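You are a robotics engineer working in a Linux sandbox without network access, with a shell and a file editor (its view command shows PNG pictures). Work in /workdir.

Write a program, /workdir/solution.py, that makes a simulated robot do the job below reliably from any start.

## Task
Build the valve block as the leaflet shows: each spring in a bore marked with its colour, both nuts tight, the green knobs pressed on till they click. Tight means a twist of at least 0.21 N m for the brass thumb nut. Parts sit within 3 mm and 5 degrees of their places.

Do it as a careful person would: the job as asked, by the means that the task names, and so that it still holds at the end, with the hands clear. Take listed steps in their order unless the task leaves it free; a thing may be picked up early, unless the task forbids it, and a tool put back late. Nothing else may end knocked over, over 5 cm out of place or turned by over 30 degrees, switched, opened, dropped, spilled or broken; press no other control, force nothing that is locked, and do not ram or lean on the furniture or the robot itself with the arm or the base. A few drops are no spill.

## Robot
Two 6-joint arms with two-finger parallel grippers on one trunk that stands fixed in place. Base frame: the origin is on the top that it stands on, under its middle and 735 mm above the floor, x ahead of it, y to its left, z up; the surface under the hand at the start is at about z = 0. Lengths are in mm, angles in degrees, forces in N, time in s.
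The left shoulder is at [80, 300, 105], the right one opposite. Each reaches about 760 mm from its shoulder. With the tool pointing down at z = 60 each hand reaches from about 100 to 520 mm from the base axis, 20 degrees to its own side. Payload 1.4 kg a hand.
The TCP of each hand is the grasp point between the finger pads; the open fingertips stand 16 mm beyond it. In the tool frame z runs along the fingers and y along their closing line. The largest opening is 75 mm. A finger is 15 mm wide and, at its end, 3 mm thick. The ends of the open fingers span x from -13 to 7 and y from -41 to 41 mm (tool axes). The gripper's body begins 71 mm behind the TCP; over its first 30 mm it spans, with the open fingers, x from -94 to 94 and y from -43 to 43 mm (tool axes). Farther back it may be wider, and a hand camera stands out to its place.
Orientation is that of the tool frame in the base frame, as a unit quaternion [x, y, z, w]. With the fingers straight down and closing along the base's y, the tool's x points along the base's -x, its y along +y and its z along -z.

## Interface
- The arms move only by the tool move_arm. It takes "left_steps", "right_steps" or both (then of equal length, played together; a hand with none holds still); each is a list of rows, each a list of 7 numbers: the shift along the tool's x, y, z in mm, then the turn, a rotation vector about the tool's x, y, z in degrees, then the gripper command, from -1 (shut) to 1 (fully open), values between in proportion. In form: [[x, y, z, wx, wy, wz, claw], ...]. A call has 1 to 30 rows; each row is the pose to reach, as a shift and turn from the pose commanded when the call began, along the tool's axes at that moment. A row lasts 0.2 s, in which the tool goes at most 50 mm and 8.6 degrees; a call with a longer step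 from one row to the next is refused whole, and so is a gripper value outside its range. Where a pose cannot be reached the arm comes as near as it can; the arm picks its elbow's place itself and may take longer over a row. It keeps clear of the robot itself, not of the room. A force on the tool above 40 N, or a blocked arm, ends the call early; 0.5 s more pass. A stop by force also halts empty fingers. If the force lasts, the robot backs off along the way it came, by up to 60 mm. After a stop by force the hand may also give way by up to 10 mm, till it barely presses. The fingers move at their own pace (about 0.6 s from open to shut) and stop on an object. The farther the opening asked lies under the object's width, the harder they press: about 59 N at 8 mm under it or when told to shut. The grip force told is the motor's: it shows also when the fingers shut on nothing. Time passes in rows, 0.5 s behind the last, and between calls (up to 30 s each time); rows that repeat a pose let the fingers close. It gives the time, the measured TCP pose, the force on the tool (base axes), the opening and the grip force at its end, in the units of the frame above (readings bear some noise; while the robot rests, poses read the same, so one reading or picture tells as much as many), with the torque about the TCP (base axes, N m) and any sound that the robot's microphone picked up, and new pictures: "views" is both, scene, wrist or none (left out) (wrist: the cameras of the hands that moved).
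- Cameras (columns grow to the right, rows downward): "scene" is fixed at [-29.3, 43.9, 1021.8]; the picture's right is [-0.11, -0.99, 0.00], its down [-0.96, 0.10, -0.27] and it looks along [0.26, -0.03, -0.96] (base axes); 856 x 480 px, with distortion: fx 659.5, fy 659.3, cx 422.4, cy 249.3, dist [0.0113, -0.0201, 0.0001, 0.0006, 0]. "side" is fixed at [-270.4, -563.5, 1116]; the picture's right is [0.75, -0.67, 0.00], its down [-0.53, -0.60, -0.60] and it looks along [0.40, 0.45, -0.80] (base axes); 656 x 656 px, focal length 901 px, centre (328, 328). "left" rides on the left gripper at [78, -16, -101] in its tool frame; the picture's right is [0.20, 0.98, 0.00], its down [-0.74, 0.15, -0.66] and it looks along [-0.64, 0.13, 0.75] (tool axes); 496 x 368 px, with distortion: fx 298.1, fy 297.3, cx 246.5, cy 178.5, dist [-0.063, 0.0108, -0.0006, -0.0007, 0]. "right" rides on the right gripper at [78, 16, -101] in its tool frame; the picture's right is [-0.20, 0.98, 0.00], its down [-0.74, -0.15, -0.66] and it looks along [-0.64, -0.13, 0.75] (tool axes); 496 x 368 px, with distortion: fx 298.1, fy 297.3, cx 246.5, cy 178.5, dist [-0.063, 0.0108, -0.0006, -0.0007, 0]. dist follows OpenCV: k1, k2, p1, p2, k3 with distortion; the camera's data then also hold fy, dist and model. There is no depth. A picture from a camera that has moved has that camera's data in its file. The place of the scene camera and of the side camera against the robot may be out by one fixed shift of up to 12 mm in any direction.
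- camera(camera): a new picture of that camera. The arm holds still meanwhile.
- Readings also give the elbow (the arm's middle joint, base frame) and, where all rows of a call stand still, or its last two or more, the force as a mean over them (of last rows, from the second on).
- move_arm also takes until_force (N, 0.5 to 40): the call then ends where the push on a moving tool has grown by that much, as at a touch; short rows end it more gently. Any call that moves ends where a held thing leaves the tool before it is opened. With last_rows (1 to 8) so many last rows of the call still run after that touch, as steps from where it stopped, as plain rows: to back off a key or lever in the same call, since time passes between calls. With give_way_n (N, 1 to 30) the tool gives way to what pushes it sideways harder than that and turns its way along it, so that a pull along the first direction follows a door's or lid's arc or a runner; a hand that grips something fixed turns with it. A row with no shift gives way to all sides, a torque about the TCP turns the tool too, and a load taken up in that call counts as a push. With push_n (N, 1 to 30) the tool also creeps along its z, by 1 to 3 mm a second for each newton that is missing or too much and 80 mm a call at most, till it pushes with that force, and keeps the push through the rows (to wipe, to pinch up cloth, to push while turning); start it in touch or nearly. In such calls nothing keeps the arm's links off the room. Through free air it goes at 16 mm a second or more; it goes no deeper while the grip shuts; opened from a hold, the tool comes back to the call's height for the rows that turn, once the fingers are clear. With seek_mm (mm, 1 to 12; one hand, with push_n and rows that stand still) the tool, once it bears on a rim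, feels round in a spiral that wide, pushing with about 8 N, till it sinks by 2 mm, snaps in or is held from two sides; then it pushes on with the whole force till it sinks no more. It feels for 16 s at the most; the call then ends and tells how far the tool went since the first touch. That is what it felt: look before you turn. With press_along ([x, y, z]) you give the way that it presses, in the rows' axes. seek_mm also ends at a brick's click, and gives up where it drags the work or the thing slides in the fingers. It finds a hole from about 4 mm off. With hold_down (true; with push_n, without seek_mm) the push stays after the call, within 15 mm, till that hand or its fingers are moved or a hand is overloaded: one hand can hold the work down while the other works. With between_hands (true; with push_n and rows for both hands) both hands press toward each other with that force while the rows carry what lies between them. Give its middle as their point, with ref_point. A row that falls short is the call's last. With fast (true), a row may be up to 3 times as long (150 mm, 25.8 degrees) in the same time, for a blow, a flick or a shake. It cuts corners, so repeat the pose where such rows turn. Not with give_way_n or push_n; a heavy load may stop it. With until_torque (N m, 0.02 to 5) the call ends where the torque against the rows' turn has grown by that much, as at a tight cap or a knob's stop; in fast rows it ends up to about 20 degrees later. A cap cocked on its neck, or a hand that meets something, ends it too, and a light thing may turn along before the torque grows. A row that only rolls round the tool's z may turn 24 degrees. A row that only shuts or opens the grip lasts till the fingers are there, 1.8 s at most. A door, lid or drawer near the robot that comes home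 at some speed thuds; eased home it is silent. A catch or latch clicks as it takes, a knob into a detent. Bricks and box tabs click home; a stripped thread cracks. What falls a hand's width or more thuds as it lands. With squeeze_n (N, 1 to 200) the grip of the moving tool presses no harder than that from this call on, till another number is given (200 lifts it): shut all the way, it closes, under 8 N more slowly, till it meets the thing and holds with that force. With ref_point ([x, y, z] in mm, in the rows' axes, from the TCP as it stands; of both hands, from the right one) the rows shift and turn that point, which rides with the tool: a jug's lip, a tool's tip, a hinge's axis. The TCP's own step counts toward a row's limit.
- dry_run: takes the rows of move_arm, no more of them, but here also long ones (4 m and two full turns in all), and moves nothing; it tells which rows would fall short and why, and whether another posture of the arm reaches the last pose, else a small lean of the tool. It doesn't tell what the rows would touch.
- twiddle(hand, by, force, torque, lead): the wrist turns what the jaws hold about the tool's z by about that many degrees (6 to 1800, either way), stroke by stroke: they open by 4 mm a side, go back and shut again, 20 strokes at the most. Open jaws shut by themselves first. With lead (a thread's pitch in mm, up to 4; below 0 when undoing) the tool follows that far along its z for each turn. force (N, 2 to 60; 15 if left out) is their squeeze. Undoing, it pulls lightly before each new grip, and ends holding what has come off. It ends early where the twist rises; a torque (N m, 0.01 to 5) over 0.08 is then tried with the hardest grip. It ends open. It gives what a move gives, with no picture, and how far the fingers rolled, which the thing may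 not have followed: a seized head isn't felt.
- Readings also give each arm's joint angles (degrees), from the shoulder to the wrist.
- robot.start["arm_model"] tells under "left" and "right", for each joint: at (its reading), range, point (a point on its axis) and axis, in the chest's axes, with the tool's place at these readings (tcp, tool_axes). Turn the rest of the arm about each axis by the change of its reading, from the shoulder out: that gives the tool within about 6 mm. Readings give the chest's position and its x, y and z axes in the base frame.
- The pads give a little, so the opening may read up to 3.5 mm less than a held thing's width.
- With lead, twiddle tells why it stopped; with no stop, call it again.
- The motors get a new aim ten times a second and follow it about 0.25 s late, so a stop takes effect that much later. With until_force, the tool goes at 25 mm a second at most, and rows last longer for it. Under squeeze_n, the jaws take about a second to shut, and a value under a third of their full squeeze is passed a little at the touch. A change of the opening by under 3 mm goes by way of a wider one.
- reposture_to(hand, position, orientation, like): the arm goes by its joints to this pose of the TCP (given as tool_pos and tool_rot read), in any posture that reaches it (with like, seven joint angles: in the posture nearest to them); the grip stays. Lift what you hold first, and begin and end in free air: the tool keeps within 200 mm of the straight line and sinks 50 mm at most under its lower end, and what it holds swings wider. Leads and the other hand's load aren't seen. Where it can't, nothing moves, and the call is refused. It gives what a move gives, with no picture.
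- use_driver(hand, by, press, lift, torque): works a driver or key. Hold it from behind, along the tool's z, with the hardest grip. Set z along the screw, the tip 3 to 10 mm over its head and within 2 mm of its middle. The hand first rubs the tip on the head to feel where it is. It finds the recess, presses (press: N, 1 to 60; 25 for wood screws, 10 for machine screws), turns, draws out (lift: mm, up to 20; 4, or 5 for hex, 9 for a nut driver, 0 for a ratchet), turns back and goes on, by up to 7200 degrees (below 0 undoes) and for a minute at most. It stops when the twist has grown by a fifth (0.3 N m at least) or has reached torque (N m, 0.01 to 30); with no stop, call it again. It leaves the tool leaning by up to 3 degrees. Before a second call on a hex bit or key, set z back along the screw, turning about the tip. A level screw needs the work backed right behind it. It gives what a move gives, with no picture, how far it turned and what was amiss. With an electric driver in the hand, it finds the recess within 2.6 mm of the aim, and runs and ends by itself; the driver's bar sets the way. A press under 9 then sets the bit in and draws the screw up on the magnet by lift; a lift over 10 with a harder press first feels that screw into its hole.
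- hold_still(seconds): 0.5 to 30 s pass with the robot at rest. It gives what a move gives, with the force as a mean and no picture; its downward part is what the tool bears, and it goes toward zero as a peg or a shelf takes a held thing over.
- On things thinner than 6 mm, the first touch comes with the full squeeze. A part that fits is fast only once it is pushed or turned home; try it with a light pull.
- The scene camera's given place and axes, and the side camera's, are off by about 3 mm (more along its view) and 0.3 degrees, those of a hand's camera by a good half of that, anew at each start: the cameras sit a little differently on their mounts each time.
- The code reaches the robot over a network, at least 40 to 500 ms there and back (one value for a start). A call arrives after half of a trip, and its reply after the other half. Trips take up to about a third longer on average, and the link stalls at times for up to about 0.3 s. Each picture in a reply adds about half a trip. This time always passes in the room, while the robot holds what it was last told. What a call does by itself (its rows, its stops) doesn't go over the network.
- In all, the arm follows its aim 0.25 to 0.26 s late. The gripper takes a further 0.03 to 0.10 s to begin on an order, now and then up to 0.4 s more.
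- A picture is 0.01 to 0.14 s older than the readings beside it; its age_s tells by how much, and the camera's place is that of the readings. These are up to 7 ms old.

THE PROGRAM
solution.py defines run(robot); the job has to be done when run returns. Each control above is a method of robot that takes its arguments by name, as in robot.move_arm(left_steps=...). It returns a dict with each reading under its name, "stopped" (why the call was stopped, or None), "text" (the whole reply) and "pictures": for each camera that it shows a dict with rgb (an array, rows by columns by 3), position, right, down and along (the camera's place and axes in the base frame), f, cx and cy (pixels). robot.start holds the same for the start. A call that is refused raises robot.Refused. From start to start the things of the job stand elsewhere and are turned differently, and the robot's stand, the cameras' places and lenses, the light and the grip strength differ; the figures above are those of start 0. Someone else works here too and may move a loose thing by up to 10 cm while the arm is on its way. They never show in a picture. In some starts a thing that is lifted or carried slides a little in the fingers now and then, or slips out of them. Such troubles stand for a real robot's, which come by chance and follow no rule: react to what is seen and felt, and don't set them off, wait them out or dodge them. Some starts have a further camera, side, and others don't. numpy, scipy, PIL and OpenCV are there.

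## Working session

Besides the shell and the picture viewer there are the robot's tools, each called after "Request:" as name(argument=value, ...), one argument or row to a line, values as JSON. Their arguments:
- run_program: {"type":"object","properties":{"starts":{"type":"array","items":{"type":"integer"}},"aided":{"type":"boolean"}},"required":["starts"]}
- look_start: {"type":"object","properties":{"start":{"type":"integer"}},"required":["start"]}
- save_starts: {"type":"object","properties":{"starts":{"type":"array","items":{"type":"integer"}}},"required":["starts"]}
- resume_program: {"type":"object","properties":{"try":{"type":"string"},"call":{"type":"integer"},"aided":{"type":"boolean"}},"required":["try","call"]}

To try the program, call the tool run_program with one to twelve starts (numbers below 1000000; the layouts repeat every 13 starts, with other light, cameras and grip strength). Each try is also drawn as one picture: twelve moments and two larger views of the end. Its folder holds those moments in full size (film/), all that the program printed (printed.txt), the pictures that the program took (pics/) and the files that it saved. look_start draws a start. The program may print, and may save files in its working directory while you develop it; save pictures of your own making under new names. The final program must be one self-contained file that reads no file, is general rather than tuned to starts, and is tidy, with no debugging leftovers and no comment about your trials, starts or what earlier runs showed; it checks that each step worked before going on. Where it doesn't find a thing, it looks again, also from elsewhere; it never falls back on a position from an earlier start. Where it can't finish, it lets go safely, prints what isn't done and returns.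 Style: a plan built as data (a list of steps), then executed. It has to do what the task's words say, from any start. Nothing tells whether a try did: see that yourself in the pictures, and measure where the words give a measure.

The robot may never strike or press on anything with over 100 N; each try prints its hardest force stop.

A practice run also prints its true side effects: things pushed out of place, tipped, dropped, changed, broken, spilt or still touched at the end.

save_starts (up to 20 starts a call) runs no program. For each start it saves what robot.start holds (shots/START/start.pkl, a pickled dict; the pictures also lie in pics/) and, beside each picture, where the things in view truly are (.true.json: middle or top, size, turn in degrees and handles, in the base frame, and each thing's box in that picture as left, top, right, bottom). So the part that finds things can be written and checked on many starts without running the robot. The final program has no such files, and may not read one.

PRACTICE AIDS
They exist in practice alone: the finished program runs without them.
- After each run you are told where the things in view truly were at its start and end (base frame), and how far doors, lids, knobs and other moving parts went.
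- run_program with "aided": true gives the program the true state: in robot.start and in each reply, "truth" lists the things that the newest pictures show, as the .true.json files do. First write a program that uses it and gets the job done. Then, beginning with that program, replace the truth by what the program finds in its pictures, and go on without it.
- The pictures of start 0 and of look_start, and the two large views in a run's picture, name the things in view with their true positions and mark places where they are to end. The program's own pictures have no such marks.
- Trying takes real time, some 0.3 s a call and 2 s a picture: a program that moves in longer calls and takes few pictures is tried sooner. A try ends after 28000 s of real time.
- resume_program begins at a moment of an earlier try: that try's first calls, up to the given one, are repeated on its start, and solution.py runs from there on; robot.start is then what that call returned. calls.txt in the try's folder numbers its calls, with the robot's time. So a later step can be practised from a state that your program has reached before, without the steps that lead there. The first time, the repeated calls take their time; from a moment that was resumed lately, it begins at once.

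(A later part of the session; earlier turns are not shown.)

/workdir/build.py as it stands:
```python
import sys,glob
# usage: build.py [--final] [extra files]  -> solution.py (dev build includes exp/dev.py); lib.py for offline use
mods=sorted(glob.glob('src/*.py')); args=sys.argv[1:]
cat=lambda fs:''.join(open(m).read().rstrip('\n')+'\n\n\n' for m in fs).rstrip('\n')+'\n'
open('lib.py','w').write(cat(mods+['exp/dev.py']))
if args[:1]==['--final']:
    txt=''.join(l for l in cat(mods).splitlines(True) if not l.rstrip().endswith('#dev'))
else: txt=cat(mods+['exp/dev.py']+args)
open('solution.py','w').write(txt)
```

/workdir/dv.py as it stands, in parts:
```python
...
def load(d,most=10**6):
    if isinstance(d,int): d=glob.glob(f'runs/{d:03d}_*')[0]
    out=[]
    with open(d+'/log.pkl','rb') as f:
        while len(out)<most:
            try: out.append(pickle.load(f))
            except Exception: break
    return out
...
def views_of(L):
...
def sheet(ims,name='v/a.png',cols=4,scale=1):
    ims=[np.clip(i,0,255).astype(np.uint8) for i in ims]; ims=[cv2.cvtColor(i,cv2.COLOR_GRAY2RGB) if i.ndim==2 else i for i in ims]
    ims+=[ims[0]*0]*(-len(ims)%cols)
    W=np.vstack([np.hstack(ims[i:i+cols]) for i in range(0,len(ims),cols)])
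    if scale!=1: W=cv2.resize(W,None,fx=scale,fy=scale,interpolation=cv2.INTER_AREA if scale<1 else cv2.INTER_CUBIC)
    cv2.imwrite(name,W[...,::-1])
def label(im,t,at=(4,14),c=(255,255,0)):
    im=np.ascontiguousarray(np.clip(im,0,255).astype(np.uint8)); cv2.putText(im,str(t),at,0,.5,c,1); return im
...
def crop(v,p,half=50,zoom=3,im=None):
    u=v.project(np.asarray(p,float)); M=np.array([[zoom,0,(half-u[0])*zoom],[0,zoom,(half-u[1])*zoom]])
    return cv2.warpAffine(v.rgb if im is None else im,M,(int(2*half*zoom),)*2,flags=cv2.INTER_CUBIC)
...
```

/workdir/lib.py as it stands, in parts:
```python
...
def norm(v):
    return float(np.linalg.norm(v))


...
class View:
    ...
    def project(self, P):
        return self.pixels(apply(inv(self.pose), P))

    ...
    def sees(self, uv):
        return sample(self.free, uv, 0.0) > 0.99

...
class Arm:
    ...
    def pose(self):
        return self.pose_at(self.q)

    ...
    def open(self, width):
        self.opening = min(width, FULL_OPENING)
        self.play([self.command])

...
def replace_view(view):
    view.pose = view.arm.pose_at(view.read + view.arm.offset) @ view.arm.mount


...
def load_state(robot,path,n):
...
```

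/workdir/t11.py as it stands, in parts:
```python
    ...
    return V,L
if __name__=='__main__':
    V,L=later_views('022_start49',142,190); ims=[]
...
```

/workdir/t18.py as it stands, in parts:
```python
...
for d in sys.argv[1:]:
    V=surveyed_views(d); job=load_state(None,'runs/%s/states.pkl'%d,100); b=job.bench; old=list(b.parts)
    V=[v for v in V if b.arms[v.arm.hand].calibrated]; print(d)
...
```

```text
  pick spool right merit 0.96 score 0.92 [ 350. -350.    5.] tilt 0 yaw -10 gape 25 call 89
  sight spool 0.86 32 [0.72 2.13 0.02] [ 0.02 -0.01 -0.  ]
  width 6.5 46.9 [-0.57 -0.01 -0.48]
  grip 0.79 31 [-0.58  0.04 -0.04] [ 0.01 -0.05 -0.  ] w 6.5 | slid 0.83 35 [-2.35 -0.04  2.91] -4.8
## drop spool at [ 396.35 -272.95  142.71] call 94
## heard thud call 95
  pick knob right merit 0.95 score 0.98 [ 190. -220.    0.] tilt 0 yaw 10 gape 40 call 96
  sight knob 0.88 46 [ 0.25  1.07 -0.16] [-0.   -0.01  0.  ]
  width 20.6 54.7 [0.06 0.02 0.7 ]
  grip 1.0 25 [-0.27  0.06 -0.01] [ 0. -0. -0.] w 20.6 | slid 1.0 25 [-0.34  0.05  0.05] -0.3
## drop knob at [ 360.76 -222.2   248.57] call 103
## heard thud call 104
  pick nut right merit 0.96 score 0.82 [ 464. -366.    0.] tilt 0 yaw -10 gape 45 call 105
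  sight nut 0.91 50 [ 2.45  0.11 -0.17] [ 0.01  0.   -0.  ]
  width 26.4 37.0 [-1.68  0.33 -1.13]
  grip 0.76 26 [-0.63  0.16  0.03] [ 0.01  0.02 -0.  ] w 26.4 | slid 0.94 33 [-2.55  0.14  2.08] -2.6
## drop nut at [ 480.77 -336.58  194.36] call 111
## heard thud call 112
  pick liner right merit 0.97 score 0.95 [ 318. -120.    0.] tilt 0 yaw 30 gape 43 call 113
  sight liner 0.86 84 [ 0.85  1.26 -0.18] [ 0.08  0.06 -0.  ]
  width 24.2 54.9 [-0.04  0.29 -0.13]
  grip 0.72 60 [-0.45  0.05  0.04] [-0.01 -0.2  -0.  ] w 24.2 | slid 0.76 65 [-1.08 -0.09  1.28] -0.2
## drop liner at [ 320.45 -115.93   60.84] call 118
## odd valve liner [82.0, 64.0, 13.0] tilt 90
## odd valve spool [470.0, -174.0, 8.0] tilt 90
## odd valve spring [375.0, -128.0, 7.0] tilt 90
stock 5 2 2 8 1 1 2 4
drop liner at [ 10.06  94.4  192.03] call 77
heard thud call 78
drop red spring at [ 322.03 -163.54  153.91] call 87
heard thud call 88
drop spool at [ 396.35 -272.95  142.71] call 94
heard thud call 95
drop knob at [ 360.76 -222.2   248.57] call 103
heard thud call 104
drop nut at [ 480.77 -336.58  194.36] call 111
heard thud call 112
drop liner at [ 320.45 -115.93   60.84] call 118
odd valve liner [82.0, 64.0, 13.0] tilt 90
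odd valve spool [470.0, -174.0, 8.0] tilt 90
odd valve spring [375.0, -128.0, 7.0] tilt 90

start 60: the program crashed; ended at 308 s after 77 calls; force stops 0; side effects: liner is still touched; picture: runs/025_start60/film.png
truly, at the start (base frame, mm): valve liner middle [223.0, 276.0, 22.0], turned 97.0 degrees; valve spring middle [331.0, -208.0, 29.0], turned -94.0 degrees; valve spool middle [385.0, -172.0, 37.0], turned -94.0 degrees; valve liner middle [272.0, 231.0, 22.0], turned 0.0 degrees; valve spring middle [334.0, -168.0, 29.0], turned -94.0 degrees; valve spool middle [382.0, -212.0, 37.0], turned -94.0 degrees; valve liner middle [180.0, 328.0, 22.0], turned -61.0 degrees; valve spring middle [328.0, -248.0, 29.0], turned -94.0 degrees; valve spool middle [379.0, -252.0, 37.0], turned -94.0 degrees; valve liner middle [495.0, 317.0, 22.0], turned 149.0 degrees; valve spring middle [325.0, -288.0, 29.0], turned -94.0 degrees; valve spool middle [376.0, -292.0, 37.0], turned -94.0 degrees; fibre gasket middle [334.0, 188.0, 15.0], turned -93.0 degrees; valve cover middle [450.0, 25.0, 15.0], turned -94.0 degrees; spool knob middle [416.0, -77.0, 11.0], turned 27.0 degrees; spool knob middle [376.0, -400.0, 8.0], turned -99.0 degrees
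truly, at the end (base frame, mm): valve liner middle [223.0, 276.0, 46.0], turned 97.0 degrees; valve spring middle [331.0, -208.0, 29.0], turned -94.0 degrees; valve spool middle [385.0, -172.0, 37.0], turned -94.0 degrees; valve liner middle [272.0, 231.0, 22.0], turned 0.0 degrees; valve spring middle [334.0, -168.0, 29.0], turned -94.0 degrees; valve spool middle [382.0, -212.0, 37.0], turned -94.0 degrees; valve liner middle [180.0, 328.0, 22.0], turned -61.0 degrees; valve spring middle [328.0, -248.0, 29.0], turned -94.0 degrees; valve spool middle [379.0, -252.0, 37.0], turned -94.0 degrees; valve liner middle [495.0, 317.0, 22.0], turned 149.0 degrees; valve spring middle [325.0, -288.0, 29.0], turned -94.0 degrees; valve spool middle [376.0, -292.0, 37.0], turned -94.0 degrees; fibre gasket middle [334.0, 188.0, 15.0], turned -93.0 degrees; valve cover middle [450.0, 25.0, 15.0], turned -94.0 degrees; spool knob middle [416.0, -77.0, 11.0], turned 27.0 degrees; spool knob middle [376.0, -400.0, 8.0], turned -99.0 degrees
body [260.44  -0.33  50.  ] -90.12 ['red', 'blue', 'blue', 'red'] call 70
  left True [-0.33  0.03 -0.11 -0.78  1.76  0.69] [-2.18 -3.08 -1.73] [-0.35 -0.9  -0.  ]
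  right True [ 0.1   0.56  0.11  1.24 -0.25  1.07] [ 8.24  0.92 -3.84] [ 0.08 -1.37 -0.  ]
  liner (222,276,0 0.94) (494,316,0 0.93) (182,328,0 0.92) (272,232,0 0.92) (214,-454,0 0.42) (216,-568,0 0.42) (220,-504,0 0.38)
  red spring (324,-288,20 0.96) (330,-210,20 0.94) (290,-572,0 0.15)
  blue spring (326,-250,20 0.96) (332,-170,20 0.87)
  spool (380,-214,5 0.79) (384,-174,5 0.76) (378,-254,5 0.72) (374,-294,5 0.72) (410,-508,0 0.22) (474,-362,0 0.19) (440,-526,0 0.15)
  gasket (334,188,13 1.00)
  cover (448,25,9 1.00)
  nut (290,-358,0 0.85) (486,-370,0 0.79) (388,-172,0 0.40)
  knob (110,-96,0 0.98) (376,-400,0 0.98) (412,-78,0 0.97) (478,-290,0 0.97)
## stock 7 3 2 7 1 1 3 4
  pick liner left merit 0.89 score 0.94 [222. 276.   0.] tilt 0 yaw 0 gape 43 call 70
  sight liner 0.94 90 [ 1.12 -1.09 -0.  ] [-0.07  0.01  0.  ]
  width 23.8 52.3 [ 0.78 -0.09  0.63]
  grip 0.83 70 [-0.15  0.1   0.14] [ 0.   -0.26  0.  ] w 23.8 | slid 0.78 66 [-0.64  0.2   1.33] -0.0
Traceback (most recent call last):
  File "solution.py", line 2279, in run
    path=b.way(arm,q); k=max(2,int(len(path)*rng.uniform(.2,.85)))
  File "solution.py", line 1379, in way
    up, down = climb(arm.q), climb(goal)
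                             ~~~~~^^^^^^
  File "solution.py", line 1362, in climb
    rungs, F = [q], arm.pose_at(q)
                    ~~~~~~~~~~~^^^
  File "solution.py", line 615, in pose_at
    return self.stand @ forward(self.hand, q + flex(q))
                                               ~~~~^^^
  File "solution.py", line 161, in flex
    hand = -157 * math.sin(q[1] + q[2] + q[3] - math.pi / 2) - 22 * math.cos(q[5])
                           ~^^^
TypeError: 'NoneType' object is not subscriptable

start 61: the program crashed; ended at 336 s after 85 calls; force stops 0; side effects: valve spring is still touched; picture: runs/025_start61/film.png
truly, at the start (base frame, mm): valve liner middle [329.0, -1.0, 22.0], turned 5.0 degrees; valve spring middle [254.0, -270.0, 29.0], turned -69.0 degrees; valve spool middle [289.0, -214.0, 37.0], turned -69.0 degrees; valve liner middle [289.0, 455.0, 22.0], turned 94.0 degrees; valve spring middle [240.0, -232.0, 29.0], turned -69.0 degrees; valve spool middle [303.0, -251.0, 37.0], turned -69.0 degrees; valve liner middle [135.0, -19.0, 22.0], turned 22.0 degrees; valve spring middle [268.0, -307.0, 29.0], turned -69.0 degrees; valve spool middle [317.0, -289.0, 37.0], turned -69.0 degrees; valve liner middle [177.0, 125.0, 22.0], turned -51.0 degrees; valve spring middle [282.0, -345.0, 29.0], turned -69.0 degrees; valve spool middle [331.0, -326.0, 37.0], turned -69.0 degrees; fibre gasket middle [337.0, 210.0, 15.0], turned -88.0 degrees; valve cover middle [445.0, 286.0, 20.0], turned -6.0 degrees; spool knob middle [128.0, -250.0, 8.0], turned 59.0 degrees; spool knob middle [384.0, -55.0, 8.0], turned -76.0 degrees
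truly, at the end (base frame, mm): valve liner middle [319.0, 52.0, 13.0], turned -179.0 degrees; valve spring middle [255.0, -270.0, 52.0], turned -69.0 degrees; valve spool middle [289.0, -214.0, 37.0], turned -69.0 degrees; valve liner middle [289.0, 455.0, 22.0], turned 94.0 degrees; valve spring middle [240.0, -232.0, 29.0], turned -69.0 degrees; valve spool middle [303.0, -251.0, 37.0], turned -69.0 degrees; valve liner middle [135.0, -19.0, 22.0], turned 22.0 degrees; valve spring middle [268.0, -307.0, 29.0], turned -69.0 degrees; valve spool middle [317.0, -289.0, 37.0], turned -69.0 degrees; valve liner middle [177.0, 125.0, 22.0], turned -51.0 degrees; valve spring middle [282.0, -345.0, 29.0], turned -69.0 degrees; valve spool middle [331.0, -326.0, 37.0], turned -69.0 degrees; fibre gasket middle [337.0, 210.0, 15.0], turned -88.0 degrees; valve cover middle [445.0, 286.0, 20.0], turned -6.0 degrees; spool knob middle [128.0, -250.0, 8.0], turned 59.0 degrees; spool knob middle [384.0, -55.0, 8.0], turned -76.0 degrees
body [259.28   0.12  50.  ] -90.13 ['red', 'blue', 'blue', 'red'] call 70
  left True [-0.13  0.39  0.18  0.02  0.26 -1.63] [ 2.71 -1.38 -0.77] [-0.18 -1.1  -0.  ]
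  right True [-0.54 -0.09 -0.3   1.21  0.7   3.88] [ 4.88  3.97 -5.23] [ 0.02 -0.68  0.  ]
  liner (328,-2,0 0.95) (134,-18,0 0.93) (288,456,0 0.91) (176,126,0 0.88) (216,-566,0 0.44) (214,-454,0 0.44) (218,-504,0 0.42)
  red spring (252,-270,20 0.96) (280,-344,20 0.95)
  blue spring (264,-308,20 0.91) (238,-232,20 0.90)
  spool (330,-326,5 0.88) (288,-214,5 0.85) (300,-252,5 0.77) (316,-290,5 0.73) (406,-510,0 0.23) (116,-62,0 0.21) (192,-130,0 0.15)
  gasket (337,210,13 1.00)
  cover (443,287,13 1.00)
  nut (118,-68,0 0.75) (204,-140,0 0.68)
  knob (348,-96,0 0.99) (384,-56,0 0.98) (178,-272,0 0.97) (126,-248,0 0.97)
## stock 7 2 2 7 1 1 2 4
  pick liner left merit 0.96 score 0.95 [328.  -2.   0.] tilt 0 yaw -50 gape 43 call 70
  sight liner 0.88 87 [ 0.75 -0.17 -0.1 ] [-0.    0.02  0.  ]
  width 24.1 49.8 [ 0.42 -0.52 -1.11]
  grip 0.65 55 [ 0.17  0.15 -0.19] [ 0.01 -0.19 -0.  ] w 24.1 | slid 0.71 60 [ 0.22  0.11 -0.65] -0.6
## drop liner at [307.55   3.43  68.78] call 78
  pick red spring right merit 0.96 score 0.96 [ 252. -270.   20.] tilt 0 yaw 10 gape 32 call 80
  sight red spring 0.93 39 [ 3.3   1.55 -0.17] [ 0.02 -0.03  0.  ]
  width 12.8 34.0 [0.54 0.38 0.41]
  grip 0.74 14 [-0.21  0.06  0.06] [ 0.   -0.02  0.  ] w 12.8 | slid 0.79 15 [-1.05 -0.05  1.49] 0.6
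Traceback (most recent call last):
  File "solution.py", line 2279, in run
    path=b.way(arm,q); k=max(2,int(len(path)*rng.uniform(.2,.85)))
  File "solution.py", line 1379, in way
    up, down = climb(arm.q), climb(goal)
                             ~~~~~^^^^^^
  File "solution.py", line 1362, in climb
    rungs, F = [q], arm.pose_at(q)
                    ~~~~~~~~~~~^^^
  File "solution.py", line 615, in pose_at
    return self.stand @ forward(self.hand, q + flex(q))
                                               ~~~~^^^
  File "solution.py", line 161, in flex
    hand = -157 * math.sin(q[1] + q[2] + q[3] - math.pi / 2) - 22 * math.cos(q[5])
                           ~^^^
TypeError: 'NoneType' object is not subscriptable

start 63: the program ran to its end; ended at 701 s after 198 calls; force stops 0; side effects: none; picture: runs/025_start63/film.png
truly, at the start (base frame, mm): valve liner middle [113.0, 455.0, 22.0], turned 57.0 degrees; valve spring middle [234.0, -125.0, 29.0], turned -90.0 degrees; valve spool middle [286.0, -85.0, 37.0], turned -90.0 degrees; valve liner middle [337.0, 150.0, 22.0], turned 81.0 degrees; valve spring middle [234.0, -85.0, 29.0], turned -90.0 degrees; valve spool middle [286.0, -125.0, 37.0], turned -90.0 degrees; valve liner middle [399.0, 141.0, 22.0], turned 137.0 degrees; valve spring middle [234.0, -165.0, 29.0], turned -90.0 degrees; valve spool middle [286.0, -165.0, 37.0], turned -90.0 degrees; valve liner middle [345.0, 84.0, 22.0], turned 134.0 degrees; valve spring middle [234.0, -205.0, 29.0], turned -90.0 degrees; valve spool middle [286.0, -205.0, 37.0], turned -90.0 degrees; fibre gasket middle [351.0, 327.0, 15.0], turned -94.0 degrees; valve cover middle [265.0, 351.0, 6.0], turned 88.0 degrees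; spool knob middle [365.0, -240.0, 8.0], turned 21.0 degrees; spool knob middle [400.0, -104.0, 8.0], turned 51.0 degrees
truly, at the end (base frame, mm): valve liner middle [113.0, 455.0, 22.0], turned 57.0 degrees; valve spring middle [275.0, -67.0, 29.0], turned -52.0 degrees; valve spool middle [246.0, 68.0, 54.0], turned -47.0 degrees; valve liner middle [335.0, 133.0, 13.0], turned 90.0 degrees; valve spring middle [234.0, -85.0, 29.0], turned -90.0 degrees; valve spool middle [286.0, -125.0, 37.0], turned -90.0 degrees; valve liner middle [399.0, 141.0, 22.0], turned 137.0 degrees; valve spring middle [234.0, -165.0, 29.0], turned -90.0 degrees; valve spool middle [286.0, -165.0, 37.0], turned -90.0 degrees; valve liner middle [317.0, 58.0, 13.0], turned 143.0 degrees; valve spring middle [234.0, -205.0, 29.0], turned -90.0 degrees; valve spool middle [286.0, -205.0, 37.0], turned -90.0 degrees; fibre gasket middle [351.0, 327.0, 15.0], turned -94.0 degrees; valve cover middle [265.0, 351.0, 6.0], turned 88.0 degrees; spool knob middle [365.0, -240.0, 8.0], turned 21.0 degrees; spool knob middle [447.0, -238.0, 8.0], turned 50.0 degrees
ng 0.93 39 [-1.17 -0.36  0.12] [-0.   -0.01 -0.  ]
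  width 13.0 32.3 [-0.81 -0.17 -0.94]
  grip 0.64 14 [1.75 0.06 0.27] [ 0.   -0.02  0.  ] w 13.0 | slid 0.64 14 [ 2.02  0.06 -0.09] 0.1
## drop red spring at [275.31 -69.36  98.94] call 87
  pick spool left merit 0.83 score 0.87 [286. -86.   5.] tilt 8 yaw -60 gape 25 call 89
  sight spool 0.92 34 [ 1.97 -0.04  0.04] [-0.03  0.04  0.  ]
  width 6.7 46.4 [-0.06 -0.17  3.91]
  grip 0.79 30 [-0.13 -0.13  0.16] [-0.02 -0.07  0.  ] w 6.7 | slid 0.82 31 [-0.45 -0.08  0.81] -0.0
## drop spool at [273.84  86.83  98.86] call 96
  pick knob right merit 0.86 score 0.98 [ 400. -104.    0.] tilt 8 yaw 30 gape 40 call 98
  sight knob 0.96 50 [ 0.18  0.86 -0.23] [ 0.01 -0.01  0.  ]
  width 20.7 55.1 [-0.68  0.18 -0.99]
  grip 0.96 27 [-0.25  0.26  0.3 ] [ 0.01 -0.   -0.  ] w 20.7 | slid 1.0 29 [-0.97  0.23  1.19] -1.4
## drop knob at [ 470.62 -232.39  155.82] call 105
## heard thud call 106
  pick nut left merit 0.93 score 0.73 [ 56. -90.   0.] tilt 0 yaw -20 gape 45 call 107
  sight nut 0.84 46 [-3.08 -0.85 -0.02] [-0. -0. -0.]
  width 26.7 33.1 [ 0.08  0.03 -0.6 ]
  grip 0.91 31 [-0.21 -0.07 -0.14] [-0.01 -0.05 -0.  ] w 26.7 | slid 0.94 32 [-0.48 -0.07 -0.05] -1.2
## drop nut at [310.78  13.27 168.07] call 117
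## heard thud call 118
  pick liner left merit 0.98 score 0.95 [344.  84.   0.] tilt 0 yaw -40 gape 43 call 119
  sight liner 0.88 86 [ 0.91 -0.93 -0.06] [0.   0.02 0.  ]
  width 24.0 55.2 [ 0.5  -0.12  0.02]
  grip 0.76 64 [-0.12 -0.03 -0.28] [ 0.04 -0.15  0.  ] w 24.0 | slid 0.82 69 [ 0.06 -0.12 -0.94] -0.5
## stopped stopped in row 6 (left hand): the held thing left the tool; the commanded pose is now the measured one call 124
## TROUBLE liner the liner slipped out of the left hand
## odd valve spool [246.0, 68.0, 54.0] tilt 91
## odd valve liner [335.0, 133.0, 13.0] tilt 90
## odd valve liner [317.0, 58.0, 13.0] tilt 90
stock 5 2 2 7 1 1 2 4
drop liner at [296.01 131.5   78.06] call 79
drop red spring at [275.31 -69.36  98.94] call 87
drop spool at [273.84  86.83  98.86] call 96
drop knob at [ 470.62 -232.39  155.82] call 105
heard thud call 106
drop nut at [310.78  13.27 168.07] call 117
heard thud call 118
stopped stopped in row 6 (left hand): the held thing left the tool; the commanded pose is now the measured one call 124
TROUBLE liner the liner slipped out of the left hand
odd valve spool [246.0, 68.0, 54.0] tilt 91
odd valve liner [335.0, 133.0, 13.0] tilt 90
odd valve liner [317.0, 58.0, 13.0] tilt 90

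start 64: the program crashed; ended at 298 s after 86 calls; force stops 0; side effects: spool is still touched; picture: runs/025_start64/film.png
truly, at the start (base frame, mm): valve liner middle [83.0, 566.0, 22.0], turned 108.0 degrees; valve spring middle [266.0, 143.0, 29.0], turned -92.0 degrees; valve spool middle [319.0, 181.0, 37.0], turned -92.0 degrees; valve liner middle [242.0, 611.0, 22.0], turned -157.0 degrees; valve spring middle [267.0, 183.0, 29.0], turned -92.0 degrees; valve spool middle [318.0, 141.0, 37.0], turned -92.0 degrees; valve liner middle [142.0, 446.0, 22.0], turned 64.0 degrees; valve spring middle [264.0, 103.0, 29.0], turned -92.0 degrees; valve spool middle [316.0, 101.0, 37.0], turned -92.0 degrees; valve liner middle [333.0, 423.0, 22.0], turned -126.0 degrees; valve spring middle [263.0, 63.0, 29.0], turned -92.0 degrees; valve spool middle [315.0, 61.0, 37.0], turned -92.0 degrees; fibre gasket middle [341.0, 595.0, 15.0], turned -91.0 degrees; valve cover middle [413.0, 340.0, 6.0], turned 98.0 degrees; spool knob middle [182.0, 298.0, 8.0], turned 120.0 degrees; spool knob middle [103.0, 136.0, 8.0], turned 151.0 degrees
truly, at the end (base frame, mm): valve liner middle [83.0, 566.0, 22.0], turned 108.0 degrees; valve spring middle [382.0, 279.0, 7.0], turned -96.0 degrees; valve spool middle [319.0, 181.0, 59.0], turned -92.0 degrees; valve liner middle [242.0, 611.0, 22.0], turned -157.0 degrees; valve spring middle [267.0, 183.0, 29.0], turned -92.0 degrees; valve spool middle [318.0, 141.0, 37.0], turned -92.0 degrees; valve liner middle [142.0, 446.0, 22.0], turned 64.0 degrees; valve spring middle [264.0, 103.0, 29.0], turned -92.0 degrees; valve spool middle [316.0, 101.0, 37.0], turned -92.0 degrees; valve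 liner middle [263.0, 265.0, 13.0], turned -70.0 degrees; valve spring middle [263.0, 63.0, 29.0], turned -92.0 degrees; valve spool middle [315.0, 61.0, 37.0], turned -92.0 degrees; fibre gasket middle [341.0, 595.0, 15.0], turned -91.0 degrees; valve cover middle [413.0, 340.0, 6.0], turned 98.0 degrees; spool knob middle [182.0, 298.0, 8.0], turned 120.0 degrees; spool knob middle [103.0, 136.0, 8.0], turned 151.0 degrees
5) (242,608,0 0.91) (84,562,0 0.89) (142,444,0 0.75) (214,-168,0 0.54) (214,-108,0 0.46) (224,-44,0 0.36)
  red spring (262,64,20 0.94) (264,144,20 0.87)
  blue spring (266,182,20 0.96) (262,102,20 0.94)
  spool (314,62,5 0.90) (318,180,5 0.84) (316,140,5 0.81) (314,102,5 0.79) (110,386,0 0.19) (316,250,0 0.16) (330,266,0 0.15) (372,-118,0 0.15)
  gasket (340,593,14 1.00)
  cover (411,338,0 1.00)
  nut (330,258,0 0.82) (122,376,0 0.77)
  knob (180,298,0 0.97) (102,136,0 0.96) (448,62,0 0.96) (464,106,0 0.96)
## stock 7 2 2 8 1 1 2 4
  pick liner left merit 0.99 score 0.95 [330. 420.   0.] tilt 0 yaw 20 gape 43 call 64
  sight liner 0.87 85 [2.43 1.26 0.03] [ 0.06 -0.03 -0.  ]
  width 23.9 45.8 [-0.35 -0.05 -0.26]
  grip 0.79 67 [ 0.21  0.11 -0.03] [ 0.02 -0.16  0.  ] w 23.9 | slid 0.8 68 [0.04 0.13 0.03] -0.5
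## drop liner at [331.25 234.34 162.25] call 70
## heard thud call 71
  pick red spring left merit 0.99 score 0.87 [264. 144.  20.] tilt 0 yaw -30 gape 32 call 72
  sight red spring 0.93 39 [ 0.36 -4.66 -0.12] [-0.   -0.02 -0.  ]
  width 12.2 32.8 [-0.26  0.1   0.87]
  grip 0.65 11 [-0.67  0.07 -0.16] [ 0.  0. -0.] w 12.2 | slid 0.76 13 [-1.04  0.13 -0.24] -5.6
## drop red spring at [297.87 283.39 123.95] call 78
## heard thud call 79
  pick spool left merit 0.98 score 0.84 [318. 180.   5.] tilt 0 yaw -20 gape 25 call 80
  sight spool 0.76 28 [-0.49 -1.63  0.04] [-0.01  0.    0.  ]
  width 6.6 50.0 [-0.15 -0.61  0.9 ]
  grip 0.62 23 [ 0.18 -0.11  0.  ] [-0.01  0.11  0.  ] w 6.6 | slid 0.68 27 [-2.76  0.12  6.19] -2.4
Traceback (most recent call last):
  File "solution.py", line 2279, in run
    path=b.way(arm,q); k=max(2,int(len(path)*rng.uniform(.2,.85)))
  File "solution.py", line 1379, in way
    up, down = climb(arm.q), climb(goal)
                             ~~~~~^^^^^^
  File "solution.py", line 1362, in climb
    rungs, F = [q], arm.pose_at(q)
                    ~~~~~~~~~~~^^^
  File "solution.py", line 615, in pose_at
    return self.stand @ forward(self.hand, q + flex(q))
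                                               ~~~~^^^
  File "solution.py", line 161, in flex
    hand = -157 * math.sin(q[1] + q[2] + q[3] - math.pi / 2) - 22 * math.cos(q[5])
                           ~^^^
TypeError: 'NoneType' object is not subscriptable
```

```bash
cd /workdir && cat > t19.py <<'E'
from dv import *
import sys
def dropped(s):
    p='v/drop%d.pkl'%s; d='runs/025_start%d'%s
    job=load_state(None,d+'/states.pkl',999); D=pickle.load(open(d+'/drop.pkl','rb'))
    L=load(d); arms,V=views_of(L[:1]+L[D['n0']+1:])
    for v in V: v.n+=D['n0']; v.arm=job.bench.arms[v.arm.hand]; replace_view(v)
    job.scout.views=[v for v in V if v.n<=D['n1']]
    D['close']=[(t,[v for v in V if a<v.n<=b]) for a,b,t in D['tags']]
    return job,D
if __name__=='__main__':
    ims=[]
    for s in (53,57,58,59,63):
        job,D=dropped(s)
        for t,W in D['close']:
            p=np.array(t['centre'],float); S=sorted([v for v in job.scout.views if v.sees(v.project(p))],key=lambda v:norm(v.pose[:3,3]-p))
            ims+=[label(crop(v,p,45,2),'%d %s'%(s,t['name'].split()[-1])) for v in W+S[:1]]
        print(s,[(p.kind.name,p.pose[:2,3],round(p.score,2)) for p in job.bench.parts if p.kind.name in('nut','knob')])
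    sheet(ims,cols=9)
E
python3 build.py; python3 t19.py
```

```text
53 [('nut', array([ 310., -438.]), 0.83), ('nut', array([ 166., -112.]), 0.69), ('nut', array([ 344., -224.]), 0.47), ('nut', array([ 362., -380.]), 0.38), ('knob', array([334., -44.]), 0.98), ('knob', array([  72., -172.]), 0.97), ('knob', array([ 364., -260.]), 0.97), ('knob', array([  68., -418.]), 0.96)]
57 [('nut', array([336., -92.]), 0.78), ('nut', array([ 140., -316.]), 0.69), ('knob', array([ 446., -336.]), 0.97), ('knob', array([ 346., -600.]), 0.97), ('knob', array([ 204., -226.]), 0.96), ('knob', array([ 190., -318.]), 0.95)]
58 [('nut', array([390., -58.]), 0.73), ('nut', array([362., -92.]), 0.37), ('knob', array([ 386., -164.]), 0.98), ('knob', array([ 182., -404.]), 0.96), ('knob', array([ 122., -430.]), 0.96)]
59 [('nut', array([ 326., -184.]), 0.82), ('nut', array([ 382., -286.]), 0.78), ('knob', array([348.,  24.]), 0.98), ('knob', array([ 130., -178.]), 0.98), ('knob', array([ 294., -234.]), 0.96), ('knob', array([ 442., -150.]), 0.63)]
63 [('nut', array([394.,  42.]), 0.82), ('nut', array([ 144., -302.]), 0.68), ('knob', array([76., 58.]), 0.98), ('knob', array([ 366., -240.]), 0.97), ('knob', array([ 446., -240.]), 0.97), ('knob', array([462., -28.]), 0.97)]
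```

View /workdir/v/a.png

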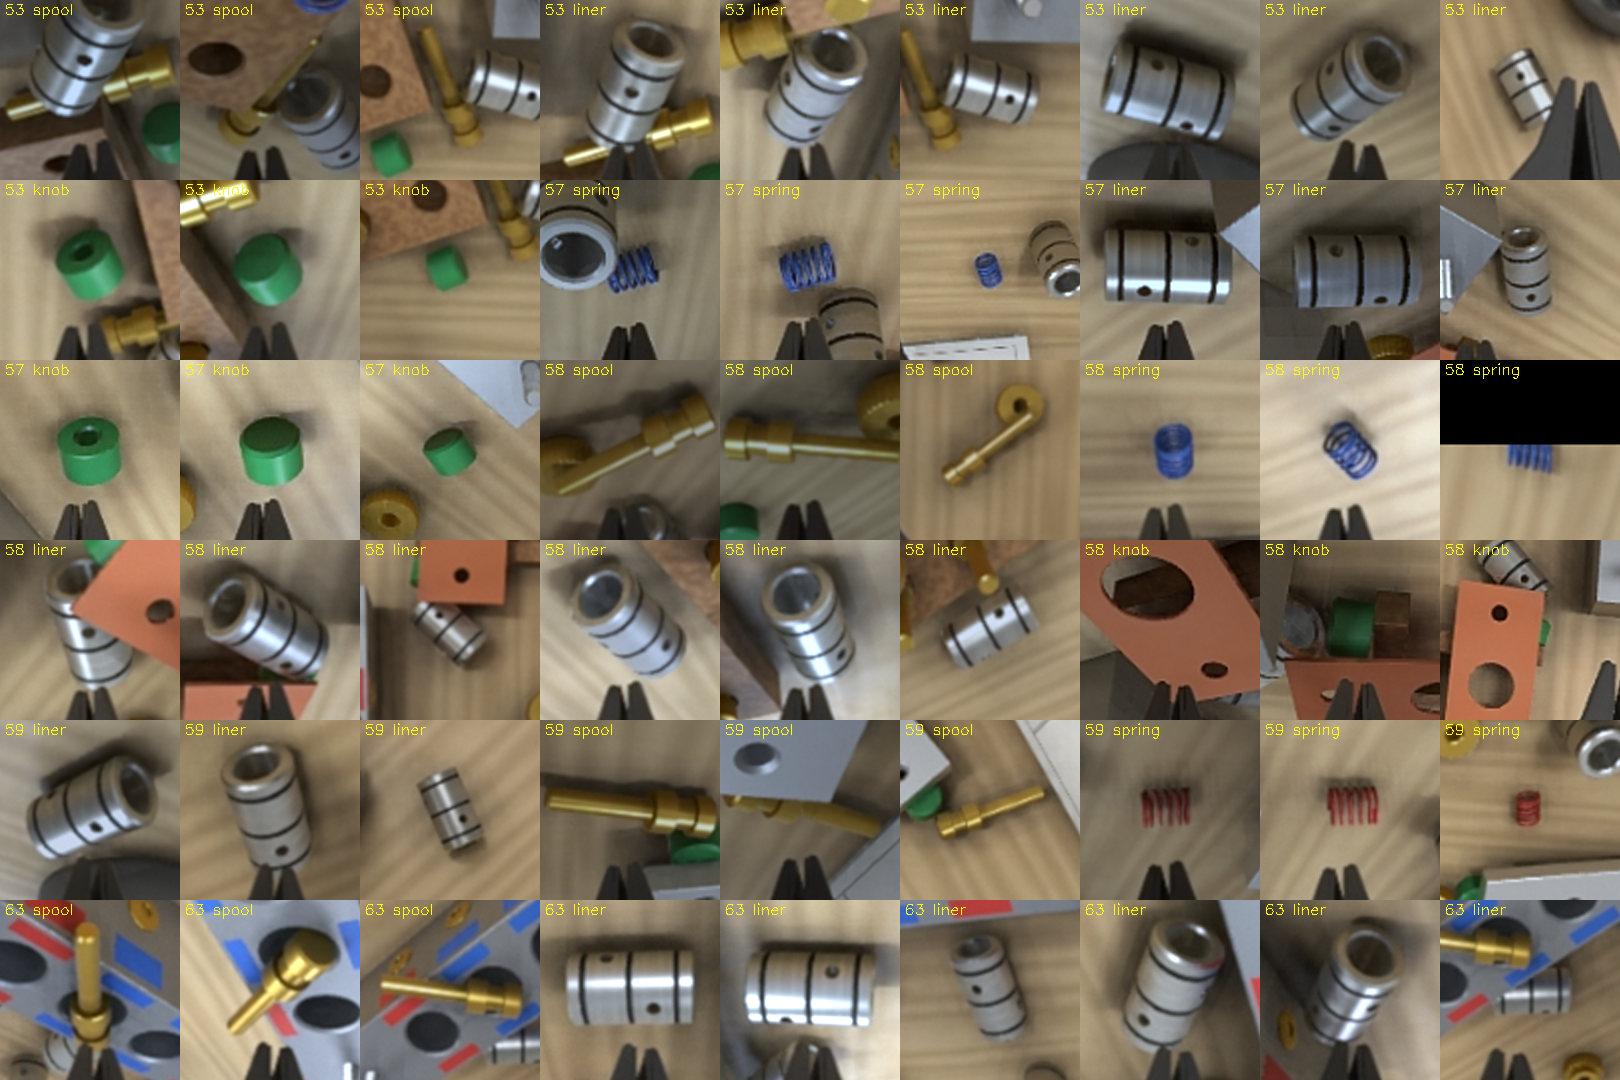

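```bash
cd /workdir && cat > t20.py <<'E'
from t19 import *
ims=[]
for s,ps in ((53,[(310,-438)]),(57,[(336,-92)]),(58,[(390,-58)]),(59,[(326,-184),(382,-286)]),(63,[(394,42)])):
    job,D=dropped(s); A=job.scout.views+[v for t,W in D['close'] for v in W]
    for p in ps:
        p=np.array([*p,8.]); S=sorted([v for v in A if v.sees(v.project(p))],key=lambda v:norm(v.pose[:3,3]-p))
        ims+=[label(crop(v,p,32,3),'%d'%s) for v in S[:4]]
sheet(ims,cols=8)
E
python3 t20.py
```

```text
(no output)
```

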